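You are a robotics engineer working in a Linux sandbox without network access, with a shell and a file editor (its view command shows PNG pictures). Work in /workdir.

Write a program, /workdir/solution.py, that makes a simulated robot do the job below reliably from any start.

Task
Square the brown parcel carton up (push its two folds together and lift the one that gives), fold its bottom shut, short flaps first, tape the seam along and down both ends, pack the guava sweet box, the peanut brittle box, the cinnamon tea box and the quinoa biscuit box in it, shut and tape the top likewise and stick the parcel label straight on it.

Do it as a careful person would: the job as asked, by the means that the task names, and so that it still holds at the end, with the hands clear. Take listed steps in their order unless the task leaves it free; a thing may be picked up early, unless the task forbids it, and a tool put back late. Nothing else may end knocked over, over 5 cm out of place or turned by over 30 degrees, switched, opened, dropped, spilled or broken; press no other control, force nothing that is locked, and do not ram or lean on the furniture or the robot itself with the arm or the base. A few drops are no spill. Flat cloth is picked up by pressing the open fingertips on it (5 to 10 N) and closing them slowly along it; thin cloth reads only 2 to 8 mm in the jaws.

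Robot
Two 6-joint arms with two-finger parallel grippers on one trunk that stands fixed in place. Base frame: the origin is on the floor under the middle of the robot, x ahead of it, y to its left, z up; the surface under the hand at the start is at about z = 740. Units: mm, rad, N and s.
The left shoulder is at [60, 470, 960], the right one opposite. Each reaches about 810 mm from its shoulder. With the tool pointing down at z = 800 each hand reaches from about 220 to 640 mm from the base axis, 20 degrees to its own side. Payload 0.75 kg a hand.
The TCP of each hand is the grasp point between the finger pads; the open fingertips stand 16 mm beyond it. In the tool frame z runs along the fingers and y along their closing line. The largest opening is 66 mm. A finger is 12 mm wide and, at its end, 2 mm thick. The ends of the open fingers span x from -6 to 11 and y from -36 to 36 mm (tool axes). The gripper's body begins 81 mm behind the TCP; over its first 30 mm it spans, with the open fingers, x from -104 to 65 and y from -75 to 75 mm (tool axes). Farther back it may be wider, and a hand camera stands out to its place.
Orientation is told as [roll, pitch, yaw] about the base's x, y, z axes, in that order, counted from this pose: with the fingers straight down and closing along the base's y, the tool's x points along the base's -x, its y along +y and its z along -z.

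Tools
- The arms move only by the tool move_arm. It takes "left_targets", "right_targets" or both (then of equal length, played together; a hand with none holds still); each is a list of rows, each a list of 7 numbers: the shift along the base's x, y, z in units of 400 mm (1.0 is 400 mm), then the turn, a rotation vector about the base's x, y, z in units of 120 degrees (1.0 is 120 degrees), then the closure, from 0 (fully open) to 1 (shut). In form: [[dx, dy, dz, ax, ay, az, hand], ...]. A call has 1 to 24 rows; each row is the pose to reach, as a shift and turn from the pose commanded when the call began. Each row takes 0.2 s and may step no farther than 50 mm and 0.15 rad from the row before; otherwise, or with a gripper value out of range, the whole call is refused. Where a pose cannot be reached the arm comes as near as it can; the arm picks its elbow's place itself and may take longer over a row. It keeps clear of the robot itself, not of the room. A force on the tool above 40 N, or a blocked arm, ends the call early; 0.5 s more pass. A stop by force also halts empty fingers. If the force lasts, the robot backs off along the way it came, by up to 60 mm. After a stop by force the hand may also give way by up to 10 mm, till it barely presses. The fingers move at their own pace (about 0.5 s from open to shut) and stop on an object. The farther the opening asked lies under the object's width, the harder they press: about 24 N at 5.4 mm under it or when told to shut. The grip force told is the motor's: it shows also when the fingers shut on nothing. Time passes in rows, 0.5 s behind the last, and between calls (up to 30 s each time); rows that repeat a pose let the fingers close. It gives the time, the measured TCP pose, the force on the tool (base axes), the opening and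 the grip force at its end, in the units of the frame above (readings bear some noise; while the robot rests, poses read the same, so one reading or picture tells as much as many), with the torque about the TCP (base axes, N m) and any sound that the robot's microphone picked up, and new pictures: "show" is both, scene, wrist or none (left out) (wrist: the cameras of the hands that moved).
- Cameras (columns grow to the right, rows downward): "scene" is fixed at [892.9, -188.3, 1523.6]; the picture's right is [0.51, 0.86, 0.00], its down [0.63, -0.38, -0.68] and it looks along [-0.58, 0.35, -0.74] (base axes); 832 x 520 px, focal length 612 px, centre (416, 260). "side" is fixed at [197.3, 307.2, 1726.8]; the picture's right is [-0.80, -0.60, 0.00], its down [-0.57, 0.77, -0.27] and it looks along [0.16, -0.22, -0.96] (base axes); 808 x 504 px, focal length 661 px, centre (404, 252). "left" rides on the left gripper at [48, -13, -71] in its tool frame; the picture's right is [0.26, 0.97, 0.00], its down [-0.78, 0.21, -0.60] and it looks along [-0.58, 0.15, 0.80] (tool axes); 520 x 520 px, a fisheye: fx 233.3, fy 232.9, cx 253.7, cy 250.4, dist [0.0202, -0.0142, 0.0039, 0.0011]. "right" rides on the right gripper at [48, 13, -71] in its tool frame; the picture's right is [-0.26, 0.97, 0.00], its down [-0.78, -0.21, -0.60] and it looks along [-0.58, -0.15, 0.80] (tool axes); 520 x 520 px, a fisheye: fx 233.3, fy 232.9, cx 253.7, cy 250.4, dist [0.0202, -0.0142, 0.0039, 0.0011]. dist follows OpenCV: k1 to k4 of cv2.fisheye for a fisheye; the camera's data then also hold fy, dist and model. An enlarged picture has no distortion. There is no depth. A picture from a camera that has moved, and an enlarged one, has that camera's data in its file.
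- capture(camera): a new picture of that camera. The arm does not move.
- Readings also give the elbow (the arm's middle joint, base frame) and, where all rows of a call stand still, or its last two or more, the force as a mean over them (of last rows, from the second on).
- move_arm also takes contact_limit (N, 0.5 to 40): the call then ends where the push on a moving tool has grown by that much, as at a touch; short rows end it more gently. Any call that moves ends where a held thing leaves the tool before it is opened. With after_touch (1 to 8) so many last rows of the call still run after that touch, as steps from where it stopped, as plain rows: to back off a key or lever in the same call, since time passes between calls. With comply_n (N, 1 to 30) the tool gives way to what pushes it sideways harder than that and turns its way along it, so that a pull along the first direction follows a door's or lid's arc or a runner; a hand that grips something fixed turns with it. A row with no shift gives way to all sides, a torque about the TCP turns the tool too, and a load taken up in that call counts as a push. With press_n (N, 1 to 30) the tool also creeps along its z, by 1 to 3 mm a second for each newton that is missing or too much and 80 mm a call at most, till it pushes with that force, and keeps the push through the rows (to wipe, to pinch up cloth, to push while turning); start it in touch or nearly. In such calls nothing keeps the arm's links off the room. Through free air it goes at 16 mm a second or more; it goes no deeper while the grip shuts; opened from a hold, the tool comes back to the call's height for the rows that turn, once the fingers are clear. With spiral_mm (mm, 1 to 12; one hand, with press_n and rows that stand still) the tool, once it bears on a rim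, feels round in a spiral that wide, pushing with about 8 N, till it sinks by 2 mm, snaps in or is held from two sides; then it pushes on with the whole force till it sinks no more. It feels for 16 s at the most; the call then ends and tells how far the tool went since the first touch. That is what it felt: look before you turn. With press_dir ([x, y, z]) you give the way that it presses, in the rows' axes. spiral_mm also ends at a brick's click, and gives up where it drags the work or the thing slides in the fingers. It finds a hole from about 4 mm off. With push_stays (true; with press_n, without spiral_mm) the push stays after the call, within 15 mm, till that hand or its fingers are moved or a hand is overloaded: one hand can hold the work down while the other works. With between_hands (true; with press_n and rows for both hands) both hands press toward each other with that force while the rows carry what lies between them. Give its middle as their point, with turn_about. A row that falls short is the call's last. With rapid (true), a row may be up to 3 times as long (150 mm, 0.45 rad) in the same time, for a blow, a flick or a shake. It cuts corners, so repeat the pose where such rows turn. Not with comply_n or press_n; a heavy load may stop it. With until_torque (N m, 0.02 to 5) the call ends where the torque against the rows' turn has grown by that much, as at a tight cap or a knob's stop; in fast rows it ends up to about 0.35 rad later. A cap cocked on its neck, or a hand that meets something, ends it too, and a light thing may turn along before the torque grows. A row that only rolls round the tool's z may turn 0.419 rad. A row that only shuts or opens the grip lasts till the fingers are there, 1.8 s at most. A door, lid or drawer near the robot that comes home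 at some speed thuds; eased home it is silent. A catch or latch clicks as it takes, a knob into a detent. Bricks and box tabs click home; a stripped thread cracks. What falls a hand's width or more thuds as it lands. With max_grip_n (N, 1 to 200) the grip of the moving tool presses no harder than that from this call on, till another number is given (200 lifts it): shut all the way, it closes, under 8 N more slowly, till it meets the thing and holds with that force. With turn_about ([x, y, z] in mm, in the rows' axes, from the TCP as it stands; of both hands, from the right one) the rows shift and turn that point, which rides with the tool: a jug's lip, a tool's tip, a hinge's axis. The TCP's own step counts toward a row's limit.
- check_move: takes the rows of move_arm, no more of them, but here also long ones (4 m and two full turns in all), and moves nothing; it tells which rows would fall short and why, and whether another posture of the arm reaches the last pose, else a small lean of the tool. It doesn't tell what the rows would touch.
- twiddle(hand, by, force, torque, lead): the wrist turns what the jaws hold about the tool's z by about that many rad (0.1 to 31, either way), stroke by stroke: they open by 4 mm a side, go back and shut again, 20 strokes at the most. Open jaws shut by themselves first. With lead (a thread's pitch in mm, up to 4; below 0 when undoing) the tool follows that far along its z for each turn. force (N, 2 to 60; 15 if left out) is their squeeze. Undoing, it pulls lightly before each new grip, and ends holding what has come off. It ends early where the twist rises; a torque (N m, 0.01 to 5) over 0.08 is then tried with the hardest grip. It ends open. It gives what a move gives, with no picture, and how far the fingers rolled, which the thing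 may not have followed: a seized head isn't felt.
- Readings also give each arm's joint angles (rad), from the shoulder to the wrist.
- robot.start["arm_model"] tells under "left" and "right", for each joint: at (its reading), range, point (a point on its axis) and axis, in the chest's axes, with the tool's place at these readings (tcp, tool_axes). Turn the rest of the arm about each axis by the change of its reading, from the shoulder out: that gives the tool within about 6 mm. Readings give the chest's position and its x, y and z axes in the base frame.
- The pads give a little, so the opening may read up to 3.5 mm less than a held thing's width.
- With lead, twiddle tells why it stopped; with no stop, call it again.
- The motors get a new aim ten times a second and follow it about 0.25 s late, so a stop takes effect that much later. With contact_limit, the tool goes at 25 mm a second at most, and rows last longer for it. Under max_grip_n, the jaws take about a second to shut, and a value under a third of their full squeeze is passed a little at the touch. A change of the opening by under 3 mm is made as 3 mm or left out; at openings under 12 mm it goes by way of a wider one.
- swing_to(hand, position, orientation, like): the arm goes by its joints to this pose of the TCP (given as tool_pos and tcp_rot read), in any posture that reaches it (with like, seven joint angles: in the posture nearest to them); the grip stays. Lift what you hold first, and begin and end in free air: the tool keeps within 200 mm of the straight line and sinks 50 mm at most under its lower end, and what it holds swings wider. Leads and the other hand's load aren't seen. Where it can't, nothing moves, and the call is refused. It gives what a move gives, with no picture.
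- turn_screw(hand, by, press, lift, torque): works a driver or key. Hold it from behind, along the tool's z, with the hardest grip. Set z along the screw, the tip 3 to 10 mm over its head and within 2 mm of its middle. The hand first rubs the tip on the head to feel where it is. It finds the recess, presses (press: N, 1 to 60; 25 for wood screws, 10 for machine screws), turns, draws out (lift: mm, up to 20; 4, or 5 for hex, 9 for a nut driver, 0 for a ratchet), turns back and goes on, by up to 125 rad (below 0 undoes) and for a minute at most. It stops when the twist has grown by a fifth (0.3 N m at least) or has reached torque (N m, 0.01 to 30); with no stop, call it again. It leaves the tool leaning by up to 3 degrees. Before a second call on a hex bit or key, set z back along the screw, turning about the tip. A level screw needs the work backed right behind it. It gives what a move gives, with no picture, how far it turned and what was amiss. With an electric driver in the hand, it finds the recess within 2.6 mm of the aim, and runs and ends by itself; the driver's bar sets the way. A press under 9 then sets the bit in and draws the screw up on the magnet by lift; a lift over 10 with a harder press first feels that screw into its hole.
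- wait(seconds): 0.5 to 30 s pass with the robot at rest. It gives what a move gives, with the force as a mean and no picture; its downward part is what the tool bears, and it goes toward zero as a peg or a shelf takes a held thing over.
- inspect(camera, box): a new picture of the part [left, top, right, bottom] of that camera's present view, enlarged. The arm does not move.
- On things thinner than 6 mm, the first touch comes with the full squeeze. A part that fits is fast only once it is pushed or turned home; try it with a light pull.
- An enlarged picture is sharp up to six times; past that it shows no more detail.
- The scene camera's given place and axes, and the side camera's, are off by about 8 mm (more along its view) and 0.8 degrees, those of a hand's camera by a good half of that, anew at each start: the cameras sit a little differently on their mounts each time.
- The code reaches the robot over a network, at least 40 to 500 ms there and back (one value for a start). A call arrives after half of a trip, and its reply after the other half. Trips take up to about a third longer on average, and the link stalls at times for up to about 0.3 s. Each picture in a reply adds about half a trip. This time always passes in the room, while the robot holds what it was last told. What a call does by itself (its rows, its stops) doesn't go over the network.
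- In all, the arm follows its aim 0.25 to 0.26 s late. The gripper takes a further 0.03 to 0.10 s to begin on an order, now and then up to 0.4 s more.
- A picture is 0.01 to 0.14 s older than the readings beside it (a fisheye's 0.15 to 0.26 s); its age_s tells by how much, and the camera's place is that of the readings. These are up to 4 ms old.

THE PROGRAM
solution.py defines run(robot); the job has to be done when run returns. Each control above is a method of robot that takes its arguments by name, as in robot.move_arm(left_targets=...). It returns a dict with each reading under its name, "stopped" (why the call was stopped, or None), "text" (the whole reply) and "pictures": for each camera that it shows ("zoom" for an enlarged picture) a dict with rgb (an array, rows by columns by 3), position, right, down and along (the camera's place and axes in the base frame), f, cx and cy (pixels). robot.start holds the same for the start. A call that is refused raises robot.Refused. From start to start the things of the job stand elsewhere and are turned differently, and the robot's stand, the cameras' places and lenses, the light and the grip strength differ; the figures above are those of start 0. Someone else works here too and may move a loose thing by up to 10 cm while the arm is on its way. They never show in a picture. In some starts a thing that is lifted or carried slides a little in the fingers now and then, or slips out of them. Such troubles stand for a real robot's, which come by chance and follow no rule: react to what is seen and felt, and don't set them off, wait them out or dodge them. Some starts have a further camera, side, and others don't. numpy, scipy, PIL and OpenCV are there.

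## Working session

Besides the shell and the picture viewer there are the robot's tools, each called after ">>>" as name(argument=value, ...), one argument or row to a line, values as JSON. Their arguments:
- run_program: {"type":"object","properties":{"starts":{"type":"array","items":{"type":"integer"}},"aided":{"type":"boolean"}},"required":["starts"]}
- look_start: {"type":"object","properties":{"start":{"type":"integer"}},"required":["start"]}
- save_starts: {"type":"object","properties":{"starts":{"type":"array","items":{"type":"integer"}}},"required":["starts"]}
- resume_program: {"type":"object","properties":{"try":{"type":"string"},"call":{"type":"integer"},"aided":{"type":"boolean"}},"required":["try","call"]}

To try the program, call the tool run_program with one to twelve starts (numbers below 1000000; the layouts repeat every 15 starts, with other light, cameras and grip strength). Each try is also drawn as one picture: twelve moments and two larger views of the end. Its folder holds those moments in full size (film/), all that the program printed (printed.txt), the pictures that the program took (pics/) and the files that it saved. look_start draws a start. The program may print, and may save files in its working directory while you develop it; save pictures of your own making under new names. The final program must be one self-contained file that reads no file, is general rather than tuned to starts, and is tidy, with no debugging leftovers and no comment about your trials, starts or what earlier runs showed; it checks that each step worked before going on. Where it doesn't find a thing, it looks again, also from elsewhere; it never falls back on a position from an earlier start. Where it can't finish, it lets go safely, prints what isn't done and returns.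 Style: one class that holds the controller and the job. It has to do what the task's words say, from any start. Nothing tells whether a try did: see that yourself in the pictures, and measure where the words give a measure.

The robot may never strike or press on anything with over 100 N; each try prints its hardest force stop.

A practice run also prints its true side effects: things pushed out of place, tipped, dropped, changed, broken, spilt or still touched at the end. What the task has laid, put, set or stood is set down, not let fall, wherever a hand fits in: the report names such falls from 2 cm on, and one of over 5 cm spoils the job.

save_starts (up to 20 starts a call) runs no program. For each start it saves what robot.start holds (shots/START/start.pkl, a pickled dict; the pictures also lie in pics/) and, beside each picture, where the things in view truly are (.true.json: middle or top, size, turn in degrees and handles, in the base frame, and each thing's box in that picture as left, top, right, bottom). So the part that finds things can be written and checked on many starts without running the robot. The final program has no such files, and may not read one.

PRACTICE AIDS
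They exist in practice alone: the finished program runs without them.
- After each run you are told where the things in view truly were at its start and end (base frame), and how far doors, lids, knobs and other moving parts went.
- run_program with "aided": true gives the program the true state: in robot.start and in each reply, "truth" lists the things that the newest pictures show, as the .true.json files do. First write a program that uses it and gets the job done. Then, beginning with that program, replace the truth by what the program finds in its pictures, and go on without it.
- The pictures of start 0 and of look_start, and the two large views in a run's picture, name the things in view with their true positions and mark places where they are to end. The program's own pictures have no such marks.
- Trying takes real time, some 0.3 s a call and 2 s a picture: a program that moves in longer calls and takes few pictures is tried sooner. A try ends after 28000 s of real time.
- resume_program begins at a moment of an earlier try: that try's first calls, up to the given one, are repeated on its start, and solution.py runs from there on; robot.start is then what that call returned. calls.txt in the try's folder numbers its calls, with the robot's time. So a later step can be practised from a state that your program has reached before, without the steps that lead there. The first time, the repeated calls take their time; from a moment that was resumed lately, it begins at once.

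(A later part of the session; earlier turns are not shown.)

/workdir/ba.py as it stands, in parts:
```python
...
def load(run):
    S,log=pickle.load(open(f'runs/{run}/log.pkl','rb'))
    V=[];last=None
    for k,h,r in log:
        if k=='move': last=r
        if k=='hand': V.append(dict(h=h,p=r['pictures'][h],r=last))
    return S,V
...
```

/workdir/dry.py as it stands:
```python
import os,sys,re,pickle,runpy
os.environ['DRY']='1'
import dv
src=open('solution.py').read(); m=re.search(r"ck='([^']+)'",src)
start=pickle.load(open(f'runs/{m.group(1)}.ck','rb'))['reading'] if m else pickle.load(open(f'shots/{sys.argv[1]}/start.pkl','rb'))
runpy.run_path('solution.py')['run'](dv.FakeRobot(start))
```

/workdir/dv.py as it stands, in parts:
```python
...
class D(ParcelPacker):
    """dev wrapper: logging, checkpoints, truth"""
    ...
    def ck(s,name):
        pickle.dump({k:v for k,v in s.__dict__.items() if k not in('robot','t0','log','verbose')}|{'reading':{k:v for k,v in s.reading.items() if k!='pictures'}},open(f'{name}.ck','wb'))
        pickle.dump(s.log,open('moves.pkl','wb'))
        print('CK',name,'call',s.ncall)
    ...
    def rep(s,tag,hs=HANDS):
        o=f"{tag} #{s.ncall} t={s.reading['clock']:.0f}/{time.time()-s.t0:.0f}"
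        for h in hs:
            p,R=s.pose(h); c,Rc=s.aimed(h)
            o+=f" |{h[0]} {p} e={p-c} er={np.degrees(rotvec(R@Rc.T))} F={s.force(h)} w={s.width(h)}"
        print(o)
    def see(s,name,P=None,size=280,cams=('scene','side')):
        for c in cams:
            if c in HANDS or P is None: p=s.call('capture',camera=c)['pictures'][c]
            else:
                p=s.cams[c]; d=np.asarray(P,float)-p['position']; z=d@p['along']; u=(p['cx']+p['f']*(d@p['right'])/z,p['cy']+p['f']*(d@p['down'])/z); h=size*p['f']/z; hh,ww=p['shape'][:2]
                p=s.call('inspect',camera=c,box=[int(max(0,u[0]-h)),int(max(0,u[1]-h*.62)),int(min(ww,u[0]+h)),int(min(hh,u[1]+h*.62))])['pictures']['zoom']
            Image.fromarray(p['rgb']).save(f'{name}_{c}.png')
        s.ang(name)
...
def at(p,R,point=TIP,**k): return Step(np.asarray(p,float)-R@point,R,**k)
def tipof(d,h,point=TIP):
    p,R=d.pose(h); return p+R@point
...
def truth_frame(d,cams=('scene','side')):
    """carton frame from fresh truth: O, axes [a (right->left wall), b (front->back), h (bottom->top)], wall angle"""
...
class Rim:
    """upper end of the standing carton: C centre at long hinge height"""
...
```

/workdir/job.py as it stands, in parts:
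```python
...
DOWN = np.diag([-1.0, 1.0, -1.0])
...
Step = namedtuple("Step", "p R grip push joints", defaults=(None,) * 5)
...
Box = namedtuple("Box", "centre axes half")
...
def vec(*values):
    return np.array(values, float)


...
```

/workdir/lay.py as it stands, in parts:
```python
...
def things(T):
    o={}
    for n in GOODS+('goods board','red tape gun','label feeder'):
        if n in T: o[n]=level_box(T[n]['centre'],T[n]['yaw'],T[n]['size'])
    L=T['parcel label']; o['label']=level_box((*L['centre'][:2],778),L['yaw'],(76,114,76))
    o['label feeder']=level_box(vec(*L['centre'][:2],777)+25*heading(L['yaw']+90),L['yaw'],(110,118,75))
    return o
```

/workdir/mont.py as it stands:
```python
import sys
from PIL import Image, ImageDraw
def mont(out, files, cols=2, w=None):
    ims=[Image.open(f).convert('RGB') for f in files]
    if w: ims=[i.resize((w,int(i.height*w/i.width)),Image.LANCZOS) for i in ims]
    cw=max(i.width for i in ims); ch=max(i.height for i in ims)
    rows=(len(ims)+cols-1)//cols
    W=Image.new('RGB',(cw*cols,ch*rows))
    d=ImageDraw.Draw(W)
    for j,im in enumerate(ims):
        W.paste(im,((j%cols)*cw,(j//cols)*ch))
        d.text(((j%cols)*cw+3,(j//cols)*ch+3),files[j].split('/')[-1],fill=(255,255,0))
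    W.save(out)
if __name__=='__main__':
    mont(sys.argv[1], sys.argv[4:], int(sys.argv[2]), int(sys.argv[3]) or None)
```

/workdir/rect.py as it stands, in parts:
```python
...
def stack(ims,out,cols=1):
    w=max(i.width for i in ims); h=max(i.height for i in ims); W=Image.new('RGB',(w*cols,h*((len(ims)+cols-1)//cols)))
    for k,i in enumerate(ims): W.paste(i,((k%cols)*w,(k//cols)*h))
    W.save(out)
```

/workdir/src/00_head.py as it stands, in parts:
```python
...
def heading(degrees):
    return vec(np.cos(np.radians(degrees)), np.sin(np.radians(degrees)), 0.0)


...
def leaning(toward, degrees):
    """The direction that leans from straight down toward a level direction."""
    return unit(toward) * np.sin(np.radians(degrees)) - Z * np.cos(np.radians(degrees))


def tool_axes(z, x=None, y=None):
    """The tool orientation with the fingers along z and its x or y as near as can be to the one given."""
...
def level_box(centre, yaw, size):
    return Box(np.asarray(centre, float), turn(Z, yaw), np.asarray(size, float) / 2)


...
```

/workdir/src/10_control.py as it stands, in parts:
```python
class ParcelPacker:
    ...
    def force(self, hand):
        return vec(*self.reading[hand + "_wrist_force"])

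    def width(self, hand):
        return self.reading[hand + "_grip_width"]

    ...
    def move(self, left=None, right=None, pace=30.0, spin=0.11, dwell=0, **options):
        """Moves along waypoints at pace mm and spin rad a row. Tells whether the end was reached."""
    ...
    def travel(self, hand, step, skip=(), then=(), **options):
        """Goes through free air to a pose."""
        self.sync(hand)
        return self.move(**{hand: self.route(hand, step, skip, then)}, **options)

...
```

```bash
cd /workdir; cat runs/013_start11/solution.py; cat lay.py; python3 -c "
import json
T=json.load(open('shots/11/pics/000_scene.true.json')) if 0 else None
import glob
print(glob.glob('shots/11/*'),glob.glob('shots/11/pics/*'))
"; tail -30 runs/049_start11/printed.txt; ls runs/049_start11 runs/049_start11/pics | head -60
```

```text
import sys; sys.path.insert(0,'/workdir')
from dv import *
def run(robot):
    d=D(robot); d.cached()
    c=vec(*d.T['c']['centre']); e=heading(d.T['c']['yaw']); n=np.cross(Z,e)   # e: from A to C
    A=c-110*e; C=c+260*e; A[2]=743; C[2]=751
    RL=tool_axes(leaning(e,45),x=-n); RR=tool_axes(leaning(-e,28),x=-n)
    d.move(at(A-15*e+80*Z,RL,grip=1,joints=True),at(C+10*e+80*Z,RR,grip=1,joints=True))
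    d.move(at(A-8*e+8*Z,RL),at(C+8*e+8*Z,RR),dwell=2)
    d.move(at(A-6*e,RL),at(C+6*e,RR),dwell=3,pace=5)
    def show(k):
        d.rep(k); print('   tips',tipof(d,'left')-A,tipof(d,'right')-C)
        zoomh(d,k+'l','left',tipof(d,'left'),45); zoomh(d,k+'r','right',tipof(d,'right'),45); d.see(k,cams=['side'])
    show('a0')
    d.move(at(A-2*e,RL,push=3*e),at(C+2*e,RR,push=-3*e),dwell=3,pace=2); show('a1'); d.ck('touch')
    for i,(F,up) in enumerate([(6,2),(8,10),(12,10),(16,10),(20,10),(25,10),(30,10)]):
        u=unit(C+up*Z-A)
        ok=d.move(at(A-2*e,RL,push=F*u),at(C+2*e+up*Z,RR,push=-F*u),dwell=3,pace=3); show(f'b{i}')
        if not ok or d.T['c left wall']['now']>8: break
    d.ck('end')
import json,glob,pickle
from job import *
np.set_printoptions(precision=1,suppress=True,linewidth=220)
GOODS=('guava sweet box','peanut brittle box','cinnamon tea box','quinoa biscuit box')
def truth(s):
    T={}
    for f in glob.glob(f'/workdir/shots/{s}/pics/*.true.json'):
        for t in json.load(open(f))['things']: T[t['name'].replace('brown parcel carton','c').strip()]=t
    return T
def flat(T):
    i=T['c inside']; e=heading(i['yaw']); c=vec(*i['top'])+44.5*np.cross(Z,e); c[2]=742
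    return c-110*e,e
class Fake:
    def __init__(s,k): s.start=pickle.load(open(f'/workdir/shots/{k}/start.pkl','rb'))
def things(T):
    o={}
    for n in GOODS+('goods board','red tape gun','label feeder'):
        if n in T: o[n]=level_box(T[n]['centre'],T[n]['yaw'],T[n]['size'])
    L=T['parcel label']; o['label']=level_box((*L['centre'][:2],778),L['yaw'],(76,114,76))
    o['label feeder']=level_box(vec(*L['centre'][:2],777)+25*heading(L['yaw']+90),L['yaw'],(110,118,75))
    return o
['shots/11/start.pkl', 'shots/11/pics'] ['shots/11/pics/000_scene.png', 'shots/11/pics/000_left.json', 'shots/11/pics/000_left.png', 'shots/11/pics/000_side.true.json', 'shots/11/pics/000_scene.json', 'shots/11/pics/000_scene.true.json', 'shots/11/pics/000_right.true.json', 'shots/11/pics/000_right.png', 'shots/11/pics/000_left.true.json', 'shots/11/pics/000_side.json', 'shots/11/pics/000_right.json', 'shots/11/pics/000_side.png']
   frame [422.3 264.3 866.3] a 81.1 h [   0.1    0.1 -100. ] wall 89.7 n 9 res 1.8
left (15, 0) 38.772879002790965
right (-45, 0) 24.983889726356576
hug #388 t=725/17 |l [399.  399.4 879.2] e=[ 0.1 -0.1 -2.1] er=[0.3 0.  0.1] F=[ 7.  10.1 -4.1] w=45.9 |r [356.4 143.6 878.5] e=[-2.3  0.9 -2.8] er=[-0.2 -0.1  0.1] F=[ -5.3 -15.2   4.2] w=45.9
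CK hug call 388
lift #389 t=726/20 |l [398.5 399.7 894.6] e=[-0.4  0.2 -1.7] er=[0.2 0.4 0.1] F=[ 3.7  8.7 -5.2] w=45.9 |r [358.4 143.1 890.8] e=[-0.3  0.4 -5.5] er=[-0.4  0.5 -0. ] F=[ 2.3 -2.1 -4.6] w=45.9
   frame [425.1 265.4 880.6] a 82.3 h [  -0.2    1.4 -100. ] wall 89.7 n 10 res 1.4
round #393 t=733/32 |l [455.4 388.  875. ] e=[ 0.4 -0.2 -3. ] er=[0.5 0.1 0.1] F=[-3.2  6.3  3.2] w=45.9 |r [411.6 132.3 872.4] e=[-3.1  1.1 -5.6] er=[-0.4  0.1  0.4] F=[-2.6 -8.4  2.5] w=45.9
   frame [425.  262.5 827.6] a 81.0 h [-98.8  15.7   0.2] wall 89.7 n 11 res 1.8
down #396 t=736/37 |l [456.5 388.8 862.3] e=[1.6 0.7 1.3] er=[-0.1 -0.5  0.3] F=[-2.8  7.6  9. ] w=47.0 |r [413.9 132.6 863.4] e=[-0.8  1.3  2.4] er=[ 0.2 -0.1  0.4] F=[ -7.3 -17.8   7.5] w=45.1
   frame [425.3 260.9 818.4] a 81.4 h [-98.9  14.9   0. ] wall 89.7 n 11 res 2.2
CK side call 400
pinch #405 t=759/56 |l [340.7 261.7 895.8] e=[ 0.6 -2.5  0.4] er=[-0.1 -0.4  0. ] F=[-2.7  2.9  7.6] w=2.5
   frame [412.9 331.9 811.5] a 86.0 h [-3.8 -0.2 99.9] wall 89.7 n 10 res 1.3
set #410 t=768/69 |l [486.9 313.2 877.2] e=[ 1.  -0.6  1. ] er=[-0.  -0.2  0. ] F=[ 1.6 -1.9  9.5] w=2.5
   frame [410.5 331.3 792.4] a 86.1 h [  0.2   0.1 100. ] wall 89.7 n 10 res 1.8
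CK stand call 414
guava sweet box [328.0, -54.0, 768.0] -89.0 [80.0, 50.0, 38.0]
peanut brittle box [331.0, -166.0, 766.0] -89.0 [75.0, 45.0, 35.0]
cinnamon tea box [414.0, -52.0, 769.0] -89.0 [70.0, 50.0, 40.0]
quinoa biscuit box [417.0, -164.0, 767.0] -89.0 [80.0, 45.0, 36.0]
parcel label [533.0, -31.0, 815.0] -110.0 [76.0, 114.0, 0.0]
goods board [373.0, -109.0, 744.0] -89.0 [220.0, 170.0, 9.0]
label feeder [557.0, -40.0, 777.0] -110.0 [110.0, 118.0, 75.0]
runs/049_start11:
calls.txt
film
film.png
hug.ck
moves.pkl
pics
printed.txt
side.ck
solution.py
stand.ck

runs/049_start11/pics:
457_scene.json
457_scene.png
458_side.json
458_side.png
466_scene.json
466_scene.png
467_side.json
467_side.png
470_scene.json
470_scene.png
471_side.json
471_side.png
475_scene.json
475_scene.png
476_side.json
476_side.png
484_scene.json
484_scene.png
485_side.json
485_side.png
489_scene.json
489_scene.png
490_side.json
490_side.png
```

View /workdir/start0/pics/000_scene.png

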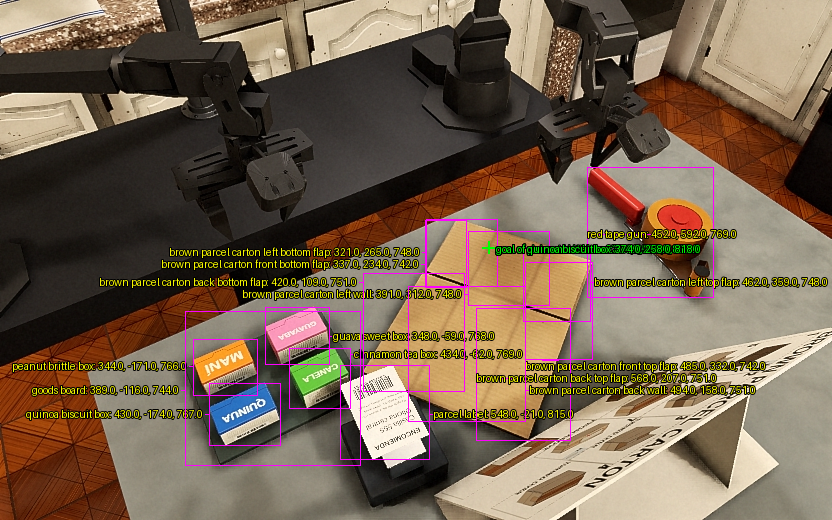

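```bash
cd /workdir; cat > solution.py <<'EOF'
import sys; sys.path.insert(0,'/workdir')
from dv import *
def run(robot):
    d=D(robot,ck='048_start11/gunback'); O,F,th=truth_frame(d); r=Rim(O,F); top=r.C+2*Z
    for k,t in d.T.items():
        if k.endswith(' box'): d.things[k]=level_box(t['centre'],t['yaw'],t['size'])
    d.things['gun']=level_box((450,610,769),-14,(300,130,56)); d.things['carton']=Box(O+38*F[:,2],F,vec(114,79,90))
    t=d.T['parcel label']; print(t); L=vec(*t['centre']); e=heading(t['yaw']+90)
    def lab(k,P,size=110,cams=('scene','left')):
        d.see(k,P,size,cams); d.rep(k,['left']); t=d.T['parcel label']; print('   label',{k:v for k,v in t.items() if k not in('name','box')})
    def ori(e,p): return tool_axes(leaning(e,90-p),x=np.cross(e,Z))
    d.travel('right',Step(vec(300,-250,1000),DOWN))
    P=L-(57-14)*e; R=ori(e,15)
    d.travel('left',at(P-50*R[:,2]+10*Z,R,grip=.55),then=[at(P,R)])
    d.move([at(P-25*R[:,2],R),at(P,R)],pace=8,dwell=2); lab('around',L); d.ck('around')
    d.move(Step(grip=1),dwell=4); lab('pinch',L)
    d.move(at(P-10*e+3*Z,R),pace=2,dwell=2); lab('pull10',L)
    d.move(at(P-40*e+15*Z,R),pace=5,dwell=2); lab('pull40',L); d.ck('pulled')
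    R2=ori(r.b,15); Q=top-(72-14)*r.b
    d.move([at(P-40*e+170*Z,R),at(Q+70*Z,R2,joints=True)],pace=15,dwell=2); lab('over',top); d.ck('over')
EOF
python3 dry.py
```

```text
{'name': 'parcel label', 'centre': [533.0, -31.0, 815.0], 'size': [76.0, 114.0, 0.0], 'yaw': -110.0, 'tilt': 0, 'foot_top_z': [814.0, 816.0]}
   near 383 1 carton left
   near 384 2 carton left
around #384 t=721/0 |l [479.1  -8.2 819.1] e=[0. 0. 0.] er=[0. 0. 0.] F=[ 0.4 -0.6 -3.9] w=45.9
   label {'centre': [533.0, -31.0, 815.0], 'size': [76.0, 114.0, 0.0], 'yaw': -110.0, 'tilt': 0, 'foot_top_z': [814.0, 816.0]}
pinch #385 t=723/0 |l [479.1  -8.2 819.1] e=[0. 0. 0.] er=[0. 0. 0.] F=[ 0.4 -0.6 -3.9] w=45.9
   label {'centre': [533.0, -31.0, 815.0], 'size': [76.0, 114.0, 0.0], 'yaw': -110.0, 'tilt': 0, 'foot_top_z': [814.0, 816.0]}
pull10 #386 t=725/0 |l [469.7  -4.8 822.1] e=[0. 0. 0.] er=[0. 0. 0.] F=[ 0.4 -0.6 -3.9] w=45.9
   label {'centre': [533.0, -31.0, 815.0], 'size': [76.0, 114.0, 0.0], 'yaw': -110.0, 'tilt': 0, 'foot_top_z': [814.0, 816.0]}
   near 387 3 carton left
pull40 #387 t=728/0 |l [441.5   5.5 834.1] e=[0. 0. 0.] er=[0. 0. 0.] F=[ 0.4 -0.6 -3.9] w=45.9
   label {'centre': [533.0, -31.0, 815.0], 'size': [76.0, 114.0, 0.0], 'yaw': -110.0, 'tilt': 0, 'foot_top_z': [814.0, 816.0]}
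   near 388 3 carton left
over #389 t=737/0 |l [350.  278.4 992.9] e=[0. 0. 0.] er=[0. 0. 0.] F=[ 0.4 -0.6 -3.9] w=45.9
   label {'centre': [533.0, -31.0, 815.0], 'size': [76.0, 114.0, 0.0], 'yaw': -110.0, 'tilt': 0, 'foot_top_z': [814.0, 816.0]}
```

>>> resume_program(
  try="048_start11",
  call=380,
  aided=true,
)

```text
start 11: the program ran to its end; ended at 742 s after 21 calls; force stops 0; side effects: parcel label is still touched; picture: runs/050_start11/film.png
truly, at the start (base frame, mm): brown parcel carton middle [372.0, 294.0, 742.0], turned -88.0 degrees; guava sweet box middle [328.0, -54.0, 768.0], turned -89.0 degrees; brown parcel carton inside top [328.0, 292.0, 818.0], turned -88.0 degrees; peanut brittle box middle [331.0, -166.0, 766.0], turned -89.0 degrees; cinnamon tea box middle [414.0, -52.0, 769.0], turned -89.0 degrees; quinoa biscuit box middle [417.0, -164.0, 767.0], turned -89.0 degrees; parcel label middle [533.0, -31.0, 815.0], turned -110.0 degrees; brown parcel carton left top flap middle [456.0, 332.0, 748.0], turned to 0.0 degrees (shut 90.0, open 0.0); brown parcel carton left wall middle [371.0, 329.0, 748.0], turned to 2.0 degrees (shut 90.0, open 0.0); brown parcel carton front top flap middle [461.0, 297.0, 742.0], turned to 0.0 degrees (shut 90.0, open 0.0); goods board middle [373.0, -109.0, 744.0], turned -89.0 degrees; brown parcel carton left bottom flap middle [286.0, 326.0, 748.0], turned to 0.0 degrees (shut 90.0, open 0.0); brown parcel carton back bottom flap middle [289.0, 141.0, 751.0], turned to 0.0 degrees (shut 90.0, open 0.0); brown parcel carton front bottom flap middle [283.0, 291.0, 742.0], turned to 0.0 degrees (shut 90.0, open 0.0); brown parcel carton back wall middle [378.0, 144.0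, 751.0], turned to 178.0 degrees (shut 90.0, open 0.0); brown parcel carton back top flap middle [466.0, 147.0, 751.0], turned to 0.0 degrees (shut 90.0, open 0.0)
truly, at the end (base frame, mm): brown parcel carton middle [346.0, 276.0, 866.0], turned -99.0 degrees; guava sweet box middle [328.0, -54.0, 768.0], turned -89.0 degrees; brown parcel carton inside top [422.0, 264.0, 911.0], turned -99.0 degrees; peanut brittle box middle [331.0, -166.0, 766.0], turned -89.0 degrees; cinnamon tea box middle [414.0, -52.0, 769.0], turned -89.0 degrees; quinoa biscuit box middle [417.0, -164.0, 767.0], turned -89.0 degrees; parcel label middle [401.0, 267.0, 966.0], turned -99.0 degrees; brown parcel carton front bottom flap middle [384.0, 270.0, 917.0], turned to 90.3 degrees (shut 90.0, open 0.0); brown parcel carton left bottom flap middle [434.0, 337.0, 913.0], turned to 90.0 degrees (shut 90.0, open 0.0); brown parcel carton right bottom flap middle [411.0, 191.0, 913.0], turned to 90.0 degrees (shut 90.0, open 0.0); brown parcel carton back bottom flap middle [461.0, 258.0, 917.0], turned to 90.0 degrees (shut 90.0, open 0.0); brown parcel carton left wall middle [440.0, 375.0, 866.0], turned to 89.7 degrees (shut 90.0, open 0.0); brown parcel carton right wall middle [405.0, 154.0, 866.0], turned to 89.7 degrees (shut 90.0, open 0.0); brown parcel carton back wall middle [498.0, 252.0, 866.0], turned to 90.3 degrees (shut 90.0, open 0.0); brown parcel carton front top flap middle [347.0, 276.0, 778.0], turned to 1.0 degrees (shut 90.0, open 0.0); brown parcel carton left top flap middle [439.0, 374.0, 782.0], turned to 1.4 degrees (shut 90.0, open 0.0)
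truly, parts that move: brown parcel carton left top flap turns from 90 (shut) to 0 (open) degrees: 0 at the start, 0 to 1.4 on the way, 1.4 at the end; brown parcel carton left wall turns from 90 (shut) to 0 (open) degrees: 2 at the start, 2 to 89.7 on the way, 89.7 at the end; brown parcel carton front top flap turns from 90 (shut) to 0 (open) degrees: 0 at the start, 0 to 1 on the way, 1 at the end; brown parcel carton left bottom flap turns from 90 (shut) to 0 (open) degrees: 0 at the start, 0 to 90 on the way, 90 at the end; brown parcel carton back bottom flap turns from 90 (shut) to 0 (open) degrees: 0 at the start, 0 to 90 on the way, 90 at the end; brown parcel carton front bottom flap turns from 90 (shut) to 0 (open) degrees: 0 at the start, 0 to 90.3 on the way, 90.3 at the end; brown parcel carton back wall turns from 90 (shut) to 0 (open) degrees: 178 at the start, 90.3 to 178 on the way, 90.3 at the end; brown parcel carton back top flap turns from 90 (shut) to 0 (open) degrees: 0 at the start, 0 to 1.2 on the way, 1.2 at the end
   frame [422.3 264.3 866.3] a 81.1 h [   0.1    0.1 -100. ] wall 89.7 n 9 res 1.8
{'name': 'parcel label', 'centre': [533.0, -31.0, 815.0], 'size': [76.0, 114.0, 0.0], 'yaw': -110.0, 'tilt': 0, 'foot_top_z': [814.0, 816.0]}
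around: wall 90/90 bottom L90,R90,F90,B90 top L1,R1,F1,B1 c [346.0, 276.0, 866.0] -99.0 90 in [422.0, 264.0, 911.0] -99.0
around #388 t=721/16 |l [477.6  -9.4 815.5] e=[-1.5 -1.2 -3.6] er=[ 0.2  0.5 -0.1] F=[-2.5  4.2  3.3] w=29.7
   label {'centre': [533.0, -31.0, 815.0], 'size': [76.0, 114.0, 0.0], 'yaw': -110.0, 'tilt': 0, 'foot_top_z': [814.0, 816.0]}
CK around call 388
pinch: wall 90/90 bottom L90,R90,F90,B90 top L1,R1,F1,B1 c [346.0, 276.0, 866.0] -99.0 90 in [422.0, 264.0, 911.0] -99.0
pinch #391 t=724/21 |l [480.4 -11.5 823.1] e=[ 1.3 -3.3  4. ] er=[-0.1 -0.7 -0.1] F=[-6.  8.  9.] w=1.4
   label {'centre': [534.0, -32.0, 817.0], 'size': [76.0, 114.0, 0.0], 'yaw': -110.0, 'tilt': 0, 'foot_top_z': [815.0, 820.0]}
pull10: wall 90/90 bottom L90,R90,F90,B90 top L1,R1,F1,B1 c [346.0, 276.0, 866.0] -99.0 90 in [422.0, 264.0, 911.0] -99.0
pull10 #394 t=728/28 |l [473.4  -5.  827.4] e=[ 3.7 -0.2  5.2] er=[-0.4 -0.3  0.2] F=[ 4.8 -6.4 -1.4] w=0.3
   label {'centre': [526.0, -26.0, 824.0], 'size': [76.0, 114.0, 0.0], 'yaw': -110.0, 'tilt': 15, 'foot_top_z': [815.0, 832.0]}
pull40: wall 90/90 bottom L90,R90,F90,B90 top L1,R1,F1,B1 c [346.0, 276.0, 866.0] -99.0 90 in [422.0, 264.0, 911.0] -99.0
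pull40 #397 t=731/34 |l [441.    6.1 830.2] e=[-0.5  0.6 -3.9] er=[ 0.2  0.3 -0. ] F=[ 3.8 -6.1 -4.1] w=0.0
   label {'centre': [495.0, -15.0, 822.0], 'size': [76.0, 114.0, 0.0], 'yaw': -110.0, 'tilt': 4, 'foot_top_z': [815.0, 828.0]}
CK pulled call 397
over: wall 90/90 bottom L90,R90,F90,B90 top L1,R1,F1,B1 c [346.0, 276.0, 866.0] -99.0 90 in [422.0, 264.0, 911.0] -99.0
over #401 t=741/45 |l [349.7 277.5 993.4] e=[-0.5 -1.1  0.4] er=[-0.2 -0.   0. ] F=[ 2.  -3.4 -0.8] w=0.3
   label {'centre': [401.0, 267.0, 966.0], 'size': [76.0, 114.0, 0.0], 'yaw': -99.0, 'tilt': 31, 'foot_top_z': [939.0, 992.0]}
CK over call 401
```

```bash
cd /workdir/runs/050_start11; python3 ../../mont.py ../../v/m.png 4 400 around_scene.png pinch_scene.png pull40_scene.png over_scene.png around_left.png pinch_left.png pull40_left.png over_left.png
```

```text
(no output)
```

View /workdir/v/m.png

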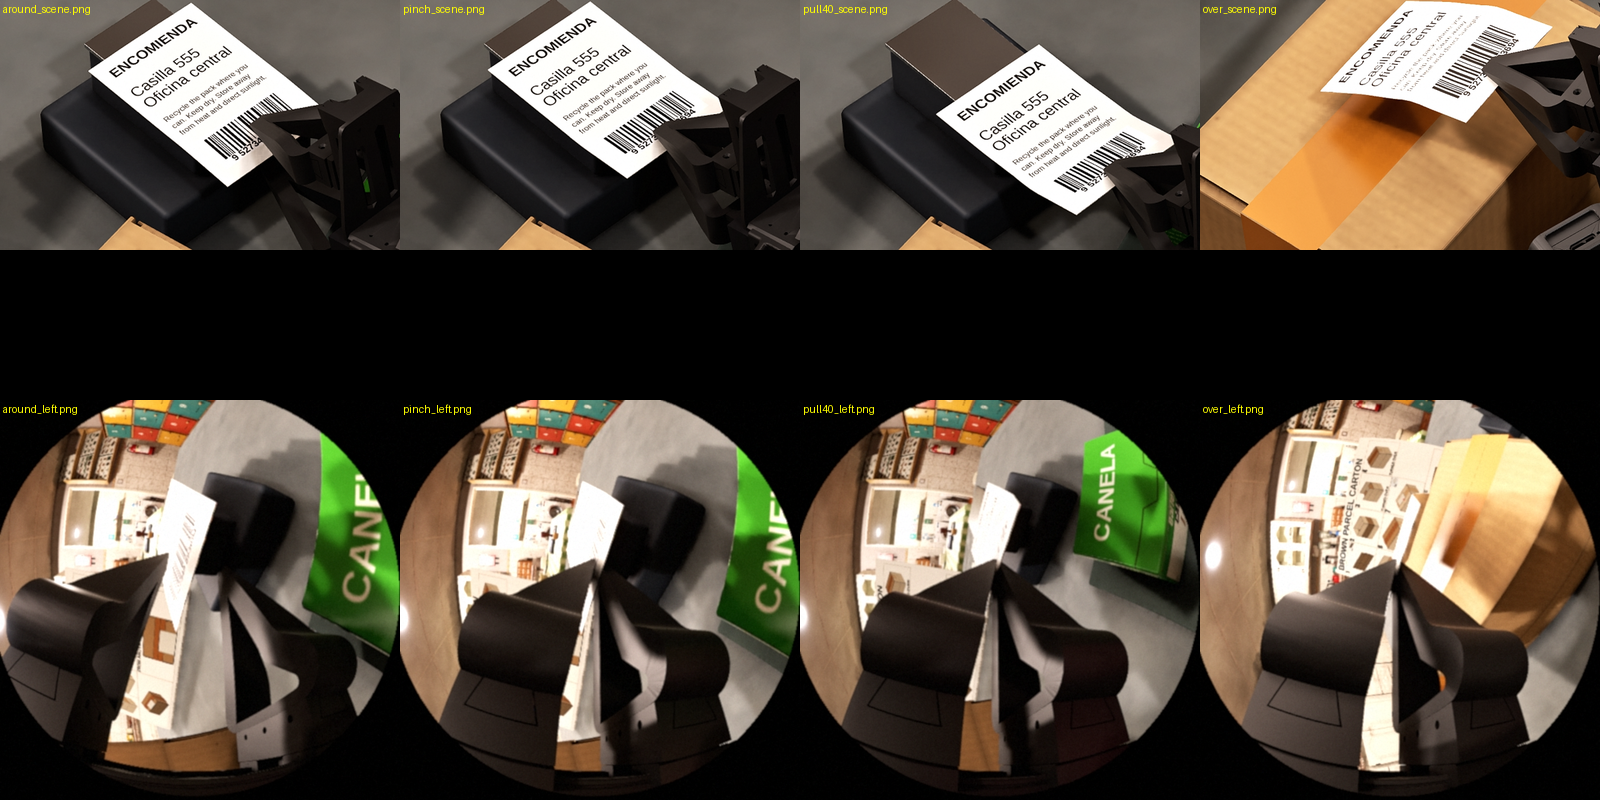

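```bash
cd /workdir; cat > solution.py <<'EOF'
import sys; sys.path.insert(0,'/workdir')
from dv import *
def run(robot):
    d=D(robot,ck='050_start11/over'); O,F,th=truth_frame(d); r=Rim(O,F); top=r.C+2*Z; ax=np.stack([r.a,r.b,Z],1)
    d.see('feeder',vec(540,-33,780),90)
    def lab(k,P=top,size=110,cams=('scene',)):
        d.see(k,P,size,cams); t=d.T['parcel label']; print('   tip',(tipof(d,'left')-top)@ax,d.force('left'),d.width('left'),'label',(t['centre']-top)@ax,t['yaw'],t['tilt'],vec(*t['foot_top_z'])-top[2])
    def ori(e,p): return tool_axes(leaning(e,90-p),x=np.cross(e,Z))
    def g(b,z,p,**k): return at(top+b*r.b+z*Z,ori(r.b,p),**k)
    d.move(g(-42,62,15),pace=6,dwell=2); lab('z62')
    d.move(g(-42,48,15),pace=4,dwell=2); lab('z48')
    d.move(g(-50,30,15),pace=4,dwell=2); lab('z30')
    d.move(g(-55,14,20),pace=4,dwell=2); lab('z14')
    d.move(g(-58,4,25),pace=3,dwell=2); lab('z4'); d.ck('laid')
    d.move(g(-58,8,25,grip=.8),dwell=3); lab('open')
    d.move(g(-70,8,25),pace=2,dwell=2); lab('b70')
    d.move(g(-95,4,25),pace=4,dwell=2); lab('b95'); d.ck('free')
    R=tool_axes(leaning(r.b,15),x=r.b)
    d.move([g(-110,50,35,grip=1),at(top+40*Z-20*r.b,R,joints=True),at(top+8*Z-10*r.b,R)])
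    d.move(at(top-10*r.b,R,push=-4*Z),pace=3,dwell=1); lab('press')
    d.move([at(top+35*r.b,R),at(top-65*r.b,R)],pace=6,dwell=1); d.move(at(top-65*r.b+100*Z,R,push=0*Z)); lab('smooth',cams=('scene','side','left')); d.ck('end')
EOF
python3 dry.py | grep -v tip
```

```text
(no output)
```

>>> resume_program(
  try="050_start11",
  call=401,
  aided=true,
)

```text
start 11: the program ran to its end; ended at 789 s after 31 calls; force stops 0; side effects: parcel label is still touched; picture: runs/051_start11/film.png
truly, at the start (base frame, mm): brown parcel carton middle [372.0, 294.0, 742.0], turned -88.0 degrees; guava sweet box middle [328.0, -54.0, 768.0], turned -89.0 degrees; brown parcel carton inside top [328.0, 292.0, 818.0], turned -88.0 degrees; peanut brittle box middle [331.0, -166.0, 766.0], turned -89.0 degrees; cinnamon tea box middle [414.0, -52.0, 769.0], turned -89.0 degrees; quinoa biscuit box middle [417.0, -164.0, 767.0], turned -89.0 degrees; parcel label middle [533.0, -31.0, 815.0], turned -110.0 degrees; brown parcel carton left top flap middle [456.0, 332.0, 748.0], turned to 0.0 degrees (shut 90.0, open 0.0); brown parcel carton left wall middle [371.0, 329.0, 748.0], turned to 2.0 degrees (shut 90.0, open 0.0); brown parcel carton front top flap middle [461.0, 297.0, 742.0], turned to 0.0 degrees (shut 90.0, open 0.0); goods board middle [373.0, -109.0, 744.0], turned -89.0 degrees; brown parcel carton left bottom flap middle [286.0, 326.0, 748.0], turned to 0.0 degrees (shut 90.0, open 0.0); brown parcel carton back bottom flap middle [289.0, 141.0, 751.0], turned to 0.0 degrees (shut 90.0, open 0.0); brown parcel carton front bottom flap middle [283.0, 291.0, 742.0], turned to 0.0 degrees (shut 90.0, open 0.0); brown parcel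 carton back wall middle [378.0, 144.0, 751.0], turned to 178.0 degrees (shut 90.0, open 0.0); brown parcel carton back top flap middle [466.0, 147.0, 751.0], turned to 0.0 degrees (shut 90.0, open 0.0)
truly, at the end (base frame, mm): brown parcel carton middle [402.0, 272.0, 866.0], turned -101.0 degrees; guava sweet box middle [328.0, -54.0, 768.0], turned -89.0 degrees; brown parcel carton inside top [477.0, 257.0, 911.0], turned -101.0 degrees; peanut brittle box middle [331.0, -166.0, 766.0], turned -89.0 degrees; cinnamon tea box middle [414.0, -52.0, 769.0], turned -89.0 degrees; quinoa biscuit box middle [417.0, -164.0, 767.0], turned -89.0 degrees; parcel label middle [361.0, 273.0, 998.0], turned -8.0 degrees; brown parcel carton front bottom flap middle [439.0, 265.0, 917.0], turned to 90.3 degrees (shut 90.0, open 0.0); brown parcel carton right bottom flap middle [463.0, 185.0, 913.0], turned to 90.0 degrees (shut 90.0, open 0.0); brown parcel carton left bottom flap middle [492.0, 329.0, 913.0], turned to 90.0 degrees (shut 90.0, open 0.0); brown parcel carton back bottom flap middle [515.0, 249.0, 917.0], turned to 90.0 degrees (shut 90.0, open 0.0); brown parcel carton right wall middle [455.0, 147.0, 866.0], turned to 89.7 degrees (shut 90.0, open 0.0); brown parcel carton left wall middle [499.0, 366.0, 866.0], turned to 89.7 degrees (shut 90.0, open 0.0); brown parcel carton front top flap middle [403.0, 272.0, 778.0], turned to 1.6 degrees (shut 90.0, open 0.0); brown parcel carton back wall middle [552.0, 241.0, 866.0], turned to 90.3 degrees (shut 90.0, open 0.0); brown parcel carton right top flap middle [455.0, 148.0, 781.0], turned to 0.6 degrees (shut 90.0, open 0.0)
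truly, parts that move: brown parcel carton left top flap turns from 90 (shut) to 0 (open) degrees: 0 at the start, 0 to 1.4 on the way, 1.4 at the end; brown parcel carton left wall turns from 90 (shut) to 0 (open) degrees: 2 at the start, 2 to 89.7 on the way, 89.7 at the end; brown parcel carton front top flap turns from 90 (shut) to 0 (open) degrees: 0 at the start, -8.7 to 12.3 on the way, 1.6 at the end; brown parcel carton left bottom flap turns from 90 (shut) to 0 (open) degrees: 0 at the start, 0 to 90 on the way, 90 at the end; brown parcel carton back bottom flap turns from 90 (shut) to 0 (open) degrees: 0 at the start, 0 to 90 on the way, 90 at the end; brown parcel carton front bottom flap turns from 90 (shut) to 0 (open) degrees: 0 at the start, 0 to 90.3 on the way, 90.3 at the end; brown parcel carton back wall turns from 90 (shut) to 0 (open) degrees: 178 at the start, 90.3 to 178 on the way, 90.3 at the end; brown parcel carton back top flap turns from 90 (shut) to 0 (open) degrees: 0 at the start, 0 to 11.5 on the way, 5.7 at the end
   frame [422.3 264.2 866.2] a 81.1 h [   0.     0.1 -100. ] wall 89.7 n 10 res 1.8
feeder: wall 90/90 bottom L90,R90,F90,B90 top L1,R1,F1,B1 c [346.0, 276.0, 866.0] -99.0 90 in [422.0, 264.0, 911.0] -99.0
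z62: wall 90/90 bottom L90,R90,F90,B90 top L1,R1,F1,B1 c [346.0, 276.0, 866.0] -99.0 90 in [422.0, 264.0, 911.0] -99.0
   tip [ -1.1 -42.3  61. ] [-3.1  2.8 -0.4] 0.3 label [-1.  -5.2 38.3] -99.0 31 [11.3 64.3]
z48: wall 90/90 bottom L90,R90,F90,B90 top L1,R1,F1,B1 c [346.0, 276.0, 866.0] -99.0 90 in [422.0, 264.0, 911.0] -99.0
   tip [ -0.6 -42.4  47.5] [ 0.9 -1.3  2.9] 0.3 label [ 0.1 -4.3 25.3] -99.0 29 [ 0.3 50.3]
z30: wall 90/90 bottom L90,R90,F90,B90 top L1,R1,F1,B1 c [346.0, 276.0, 866.0] -99.0 90 in [422.0, 264.0, 911.0] -99.0
   tip [ -0.7 -49.6  29.9] [ 1.9 -0.6  2.4] 0.3 label [-0.5 -8.3 16.3] -99.0 18 [ 0.3 32.3]
z14: wall 90/90 bottom L90,R90,F90,B90 top L1,R1,F1,B1 c [346.0, 278.0, 866.0] -98.0 90 in [422.0, 267.0, 911.0] -98.0
   tip [  0.3 -55.8  13.7] [ 0.2  0.5 -2.9] 0.3 label [  0.7 -13.5   9.3] -99.0 4 [ 0.3 18.3]
z4: wall 90/90 bottom L90,R90,F90,B90 top L1,R1,F0,B1 c [346.0, 277.0, 866.0] -98.0 90 in [422.0, 266.0, 911.0] -98.0
   tip [ -1.1 -55.1  10.4] [-0.3  1.   1.9] 0.3 label [ -0.1 -12.4   8.3] -99.0 2 [ 0.3 15.3]
CK laid call 415
open: wall 90/90 bottom L90,R90,F90,B90 top L1,R1,F1,B1 c [344.0, 278.0, 866.0] -99.0 90 in [420.0, 266.0, 911.0] -99.0
   tip [ -0.9 -56.8   9.4] [ 0.1 -0.8 -2.8] 13.2 label [ -0.6 -15.4   4.3] -99.0 0 [0.3 8.3]
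b70: wall 90/90 bottom L90,R90,F90,B90 top L1,R1,F1,B1 c [334.0, 280.0, 866.0] -100.0 87 in [408.0, 267.0, 915.0] -100.0
   tip [ -0.4 -69.6   9.8] [ 3.5 -3.5 -1.6] 12.9 label [ -0.6 -28.5   5.3] -100.0 3 [2.3 8.3]
b95: wall 90/90 bottom L90,R90,F90,B90 top L1,R1,F2,B1 c [318.0, 283.0, 865.0] -100.0 80 in [386.0, 271.0, 921.0] -100.0
   tip [ -0.4 -92.6   9.4] [ 2.6 -1.9  2.4] 12.3 label [ -0.2 -51.9  12.3] -100.0 6 [ 7.3 18.3]
CK free call 421
press: wall 90/90 bottom L90,R90,F90,B90 top L1,R1,F-9,B11 c [360.0, 275.0, 866.0] -99.0 90 in [436.0, 263.0, 910.0] -99.0
   tip [-2.4  0.9 24. ] [-1.5  0.5 32.9] 0.3 label [-40.4   2.   18.3] -9.0 178 [-0.7 38.3]
smooth: wall 90/90 bottom L90,R90,F90,B90 top L1,R1,F2,B6 c [402.0, 272.0, 866.0] -101.0 90 in [477.0, 257.0, 911.0] -101.0
   tip [ -1.6 -67.2 100.8] [ 0.1  0.1 -3.7] 0.3 label [ -0.8 -61.9  79.3] -8.0 90 [ 13.3 145.3]
CK end call 432
```

```bash
cd /workdir/runs/051_start11; python3 ../../mont.py ../../v/m.png 4 400 feeder_scene.png feeder_side.png z48_scene.png z4_scene.png open_scene.png b70_scene.png b95_scene.png smooth_scene.png
```

```text
(no output)
```

View /workdir/v/m.png

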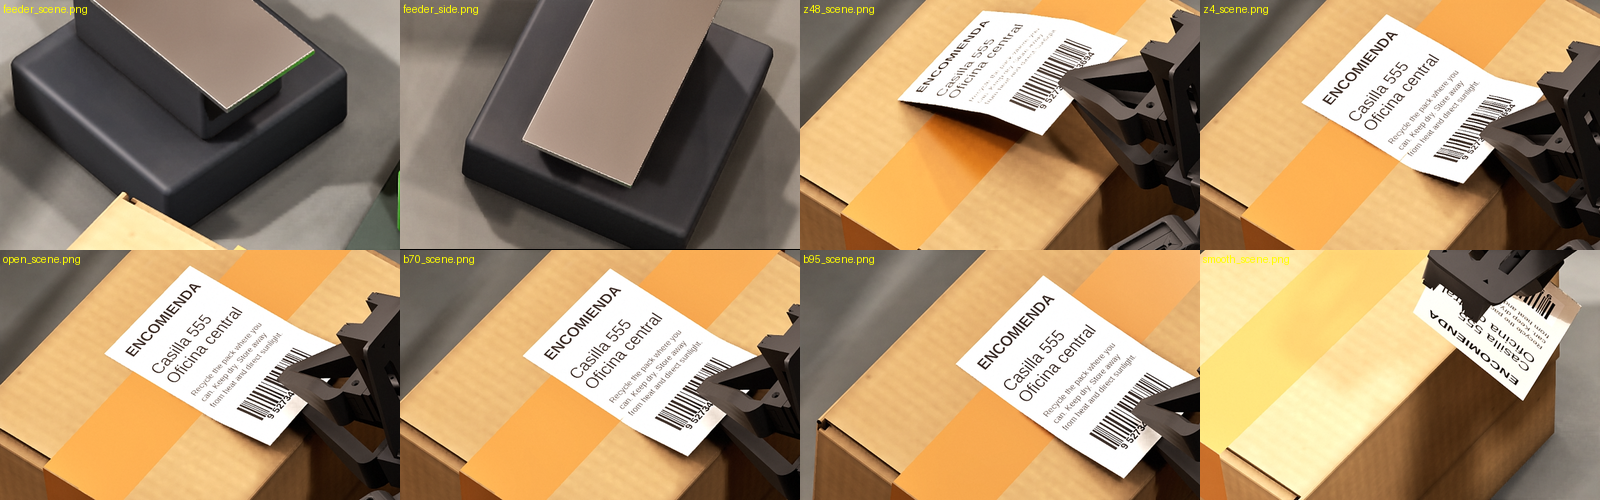

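```bash
cd /workdir
cat > solution.py <<'EOF'
import sys; sys.path.insert(0,'/workdir')
from dv import *
def run(robot):
    d=D(robot,ck='051_start11/laid'); O,F,th=truth_frame(d); r=Rim(O,F); top=r.C+2*Z; ax=np.stack([r.a,r.b,Z],1)
    def lab(k,P=top,size=110,cams=('scene',)):
        d.see(k,P,size,cams); t=d.T['parcel label']; print('   tip',(tipof(d,'left')-top)@ax,d.force('left'),d.width('left'),'label',(t['centre']-top)@ax,t['yaw'],t['tilt'],vec(*t['foot_top_z'])-top[2])
    def ori(e,p): return tool_axes(leaning(e,90-p),x=np.cross(e,Z))
    def g(b,z,p,**k): return at(top+b*r.b+z*Z,ori(r.b,p),**k)
    H=top-28*r.a-5*r.b; way=heading(68); RR=tool_axes(leaning(way,68),x=Z)
    d.travel('right',at(H+40*Z-20*way,RR,grip=1),then=[at(H,RR)],skip=('left',))
    d.move(right=[at(H+10*Z,RR),at(H,RR,push=-7*Z)],pace=5,dwell=2); d.rep('hold',['right']); lab('hold'); d.ck('hold')
    d.move(g(-56,10,25,grip=.8),dwell=3); lab('open')
    for b in (-62,-70,-80,-95):
        d.move(g(b,9,25),pace=2,dwell=1); lab(f'b{-b}')
    d.ck('free')
    d.move(g(-130,30,25),pace=8,dwell=1); lab('b130')
EOF
python3 dry.py | grep -v tip
```

```text
   near 418 1 carton right
hold #418 t=766/0 |r [407.  222.5 922. ] e=[0. 0. 0.] er=[0. 0. 0.] F=[1.4 0.1 0.1] w=66.1
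```

>>> resume_program(
  try="051_start11",
  call=415,
  aided=true,
)

```text
start 11: the program ran to its end; ended at 781 s after 18 calls; force stops 0; side effects: parcel label is still touched; picture: runs/052_start11/film.png
truly, at the start (base frame, mm): brown parcel carton middle [372.0, 294.0, 742.0], turned -88.0 degrees; guava sweet box middle [328.0, -54.0, 768.0], turned -89.0 degrees; brown parcel carton inside top [328.0, 292.0, 818.0], turned -88.0 degrees; peanut brittle box middle [331.0, -166.0, 766.0], turned -89.0 degrees; cinnamon tea box middle [414.0, -52.0, 769.0], turned -89.0 degrees; quinoa biscuit box middle [417.0, -164.0, 767.0], turned -89.0 degrees; parcel label middle [533.0, -31.0, 815.0], turned -110.0 degrees; brown parcel carton left top flap middle [456.0, 332.0, 748.0], turned to 0.0 degrees (shut 90.0, open 0.0); brown parcel carton left wall middle [371.0, 329.0, 748.0], turned to 2.0 degrees (shut 90.0, open 0.0); brown parcel carton front top flap middle [461.0, 297.0, 742.0], turned to 0.0 degrees (shut 90.0, open 0.0); goods board middle [373.0, -109.0, 744.0], turned -89.0 degrees; brown parcel carton left bottom flap middle [286.0, 326.0, 748.0], turned to 0.0 degrees (shut 90.0, open 0.0); brown parcel carton back bottom flap middle [289.0, 141.0, 751.0], turned to 0.0 degrees (shut 90.0, open 0.0); brown parcel carton front bottom flap middle [283.0, 291.0, 742.0], turned to 0.0 degrees (shut 90.0, open 0.0); brown parcel carton back wall middle [378.0, 144.0, 751.0], turned to 178.0 degrees (shut 90.0, open 0.0); brown parcel carton back top flap middle [466.0, 147.0, 751.0], turned to 0.0 degrees (shut 90.0, open 0.0)
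truly, at the end (base frame, mm): brown parcel carton middle [344.0, 277.0, 866.0], turned -98.0 degrees; guava sweet box middle [328.0, -54.0, 768.0], turned -89.0 degrees; brown parcel carton inside top [420.0, 266.0, 911.0], turned -98.0 degrees; peanut brittle box middle [331.0, -166.0, 766.0], turned -89.0 degrees; cinnamon tea box middle [414.0, -52.0, 769.0], turned -89.0 degrees; quinoa biscuit box middle [417.0, -164.0, 767.0], turned -89.0 degrees; parcel label middle [407.0, 266.0, 919.0], turned -99.0 degrees; brown parcel carton right bottom flap middle [410.0, 193.0, 913.0], turned to 89.9 degrees (shut 90.0, open 0.0); brown parcel carton front bottom flap middle [382.0, 272.0, 917.0], turned to 90.3 degrees (shut 90.0, open 0.0); brown parcel carton back bottom flap middle [459.0, 260.0, 917.0], turned to 90.1 degrees (shut 90.0, open 0.0); brown parcel carton right wall middle [404.0, 155.0, 866.0], turned to 89.7 degrees (shut 90.0, open 0.0); brown parcel carton back wall middle [496.0, 254.0, 866.0], turned to 90.3 degrees (shut 90.0, open 0.0); brown parcel carton left bottom flap middle [431.0, 339.0, 913.0], turned to 89.9 degrees (shut 90.0, open 0.0); brown parcel carton right top flap middle [404.0, 156.0, 782.0], turned to 1.4 degrees (shut 90.0, open 0.0); brown parcel carton left wall middle [437.0, 376.0, 866.0], turned to 89.7 degrees (shut 90.0, open 0.0); brown parcel carton front top flap middle [346.0, 277.0, 778.0], turned to 1.8 degrees (shut 90.0, open 0.0)
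truly, parts that move: brown parcel carton left top flap turns from 90 (shut) to 0 (open) degrees: 0 at the start, 0 to 1.4 on the way, 1.4 at the end; brown parcel carton left wall turns from 90 (shut) to 0 (open) degrees: 2 at the start, 2 to 89.7 on the way, 89.7 at the end; brown parcel carton front top flap turns from 90 (shut) to 0 (open) degrees: 0 at the start, 0 to 1.8 on the way, 1.8 at the end; brown parcel carton left bottom flap turns from 90 (shut) to 0 (open) degrees: 0 at the start, 0 to 90 on the way, 89.9 at the end; brown parcel carton back bottom flap turns from 90 (shut) to 0 (open) degrees: 0 at the start, 0 to 90.1 on the way, 90.1 at the end; brown parcel carton front bottom flap turns from 90 (shut) to 0 (open) degrees: 0 at the start, 0 to 90.3 on the way, 90.3 at the end; brown parcel carton back wall turns from 90 (shut) to 0 (open) degrees: 178 at the start, 90.3 to 178 on the way, 90.3 at the end; brown parcel carton back top flap turns from 90 (shut) to 0 (open) degrees: 0 at the start, 0 to 0 on the way, 0 at the end
   frame [422.3 265.5 866.2] a 81.6 h [  -0.     0.1 -100. ] wall 89.7 n 10 res 1.5
hold #420 t=766/18 |r [407.8 224.7 927.6] e=[0.6 1.  5.7] er=[ 0.8 -0.4  0.1] F=[-1.3 -1.1 15. ] w=0.0
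hold: wall 90/90 bottom L90,R90,F90,B90 top L1,R1,F0,B1 c [346.0, 277.0, 866.0] -98.0 90 in [422.0, 266.0, 911.0] -98.0
   tip [ -2.2 -54.8  10.7] [-0.7  0.4  2.2] 0.3 label [ -2.3 -12.1   8.3] -99.0 0 [ 0.3 16.3]
CK hold call 421
open: wall 90/90 bottom L90,R90,F90,B90 top L1,R1,F2,B1 c [344.0, 277.0, 866.0] -98.0 90 in [420.0, 266.0, 911.0] -98.0
   tip [ -1.4 -56.1  10.3] [-1.2 -0.6 -4.3] 13.2 label [ -1.7 -15.2   4.3] -99.0 0 [0.3 9.3]
b62: wall 90/90 bottom L90,R90,F90,B90 top L1,R1,F2,B1 c [344.0, 277.0, 866.0] -98.0 90 in [420.0, 266.0, 911.0] -98.0
   tip [  0.4 -61.3   9.5] [ 2.5 -2.5 -2.6] 13.2 label [ -1.7 -15.2   3.3] -99.0 0 [0.3 7.3]
b70: wall 90/90 bottom L90,R90,F90,B90 top L1,R1,F2,B1 c [344.0, 277.0, 866.0] -98.0 90 in [420.0, 266.0, 911.0] -98.0
   tip [ -0.1 -68.7   9.4] [ 2.8 -2.9 -1.6] 13.2 label [ -1.7 -15.2   2.3] -99.0 0 [0.3 3.3]
b80: wall 90/90 bottom L90,R90,F90,B90 top L1,R1,F2,B1 c [344.0, 277.0, 866.0] -98.0 90 in [420.0, 266.0, 911.0] -98.0
   tip [  0.3 -79.5   9.4] [ 3.4 -3.8 -2. ] 13.2 label [ -1.7 -15.2   0.3] -99.0 0 [0.3 0.3]
b95: wall 90/90 bottom L90,R90,F90,B90 top L1,R1,F2,B1 c [344.0, 277.0, 866.0] -98.0 90 in [420.0, 266.0, 911.0] -98.0
   tip [ -0.1 -94.2   9.9] [ 2.5 -3.4 -2.4] 13.2 label [ -1.7 -15.2   0.3] -99.0 0 [0.3 0.3]
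CK free call 431
b130: wall 90/90 bottom L90,R90,F90,B90 top L1,R1,F2,B1 c [344.0, 277.0, 866.0] -98.0 90 in [420.0, 266.0, 911.0] -98.0
   tip [   0.2 -130.1   30.4] [ 1.8 -3.  -2.3] 13.2 label [ -1.7 -15.2   0.3] -99.0 0 [0.3 0.3]
```

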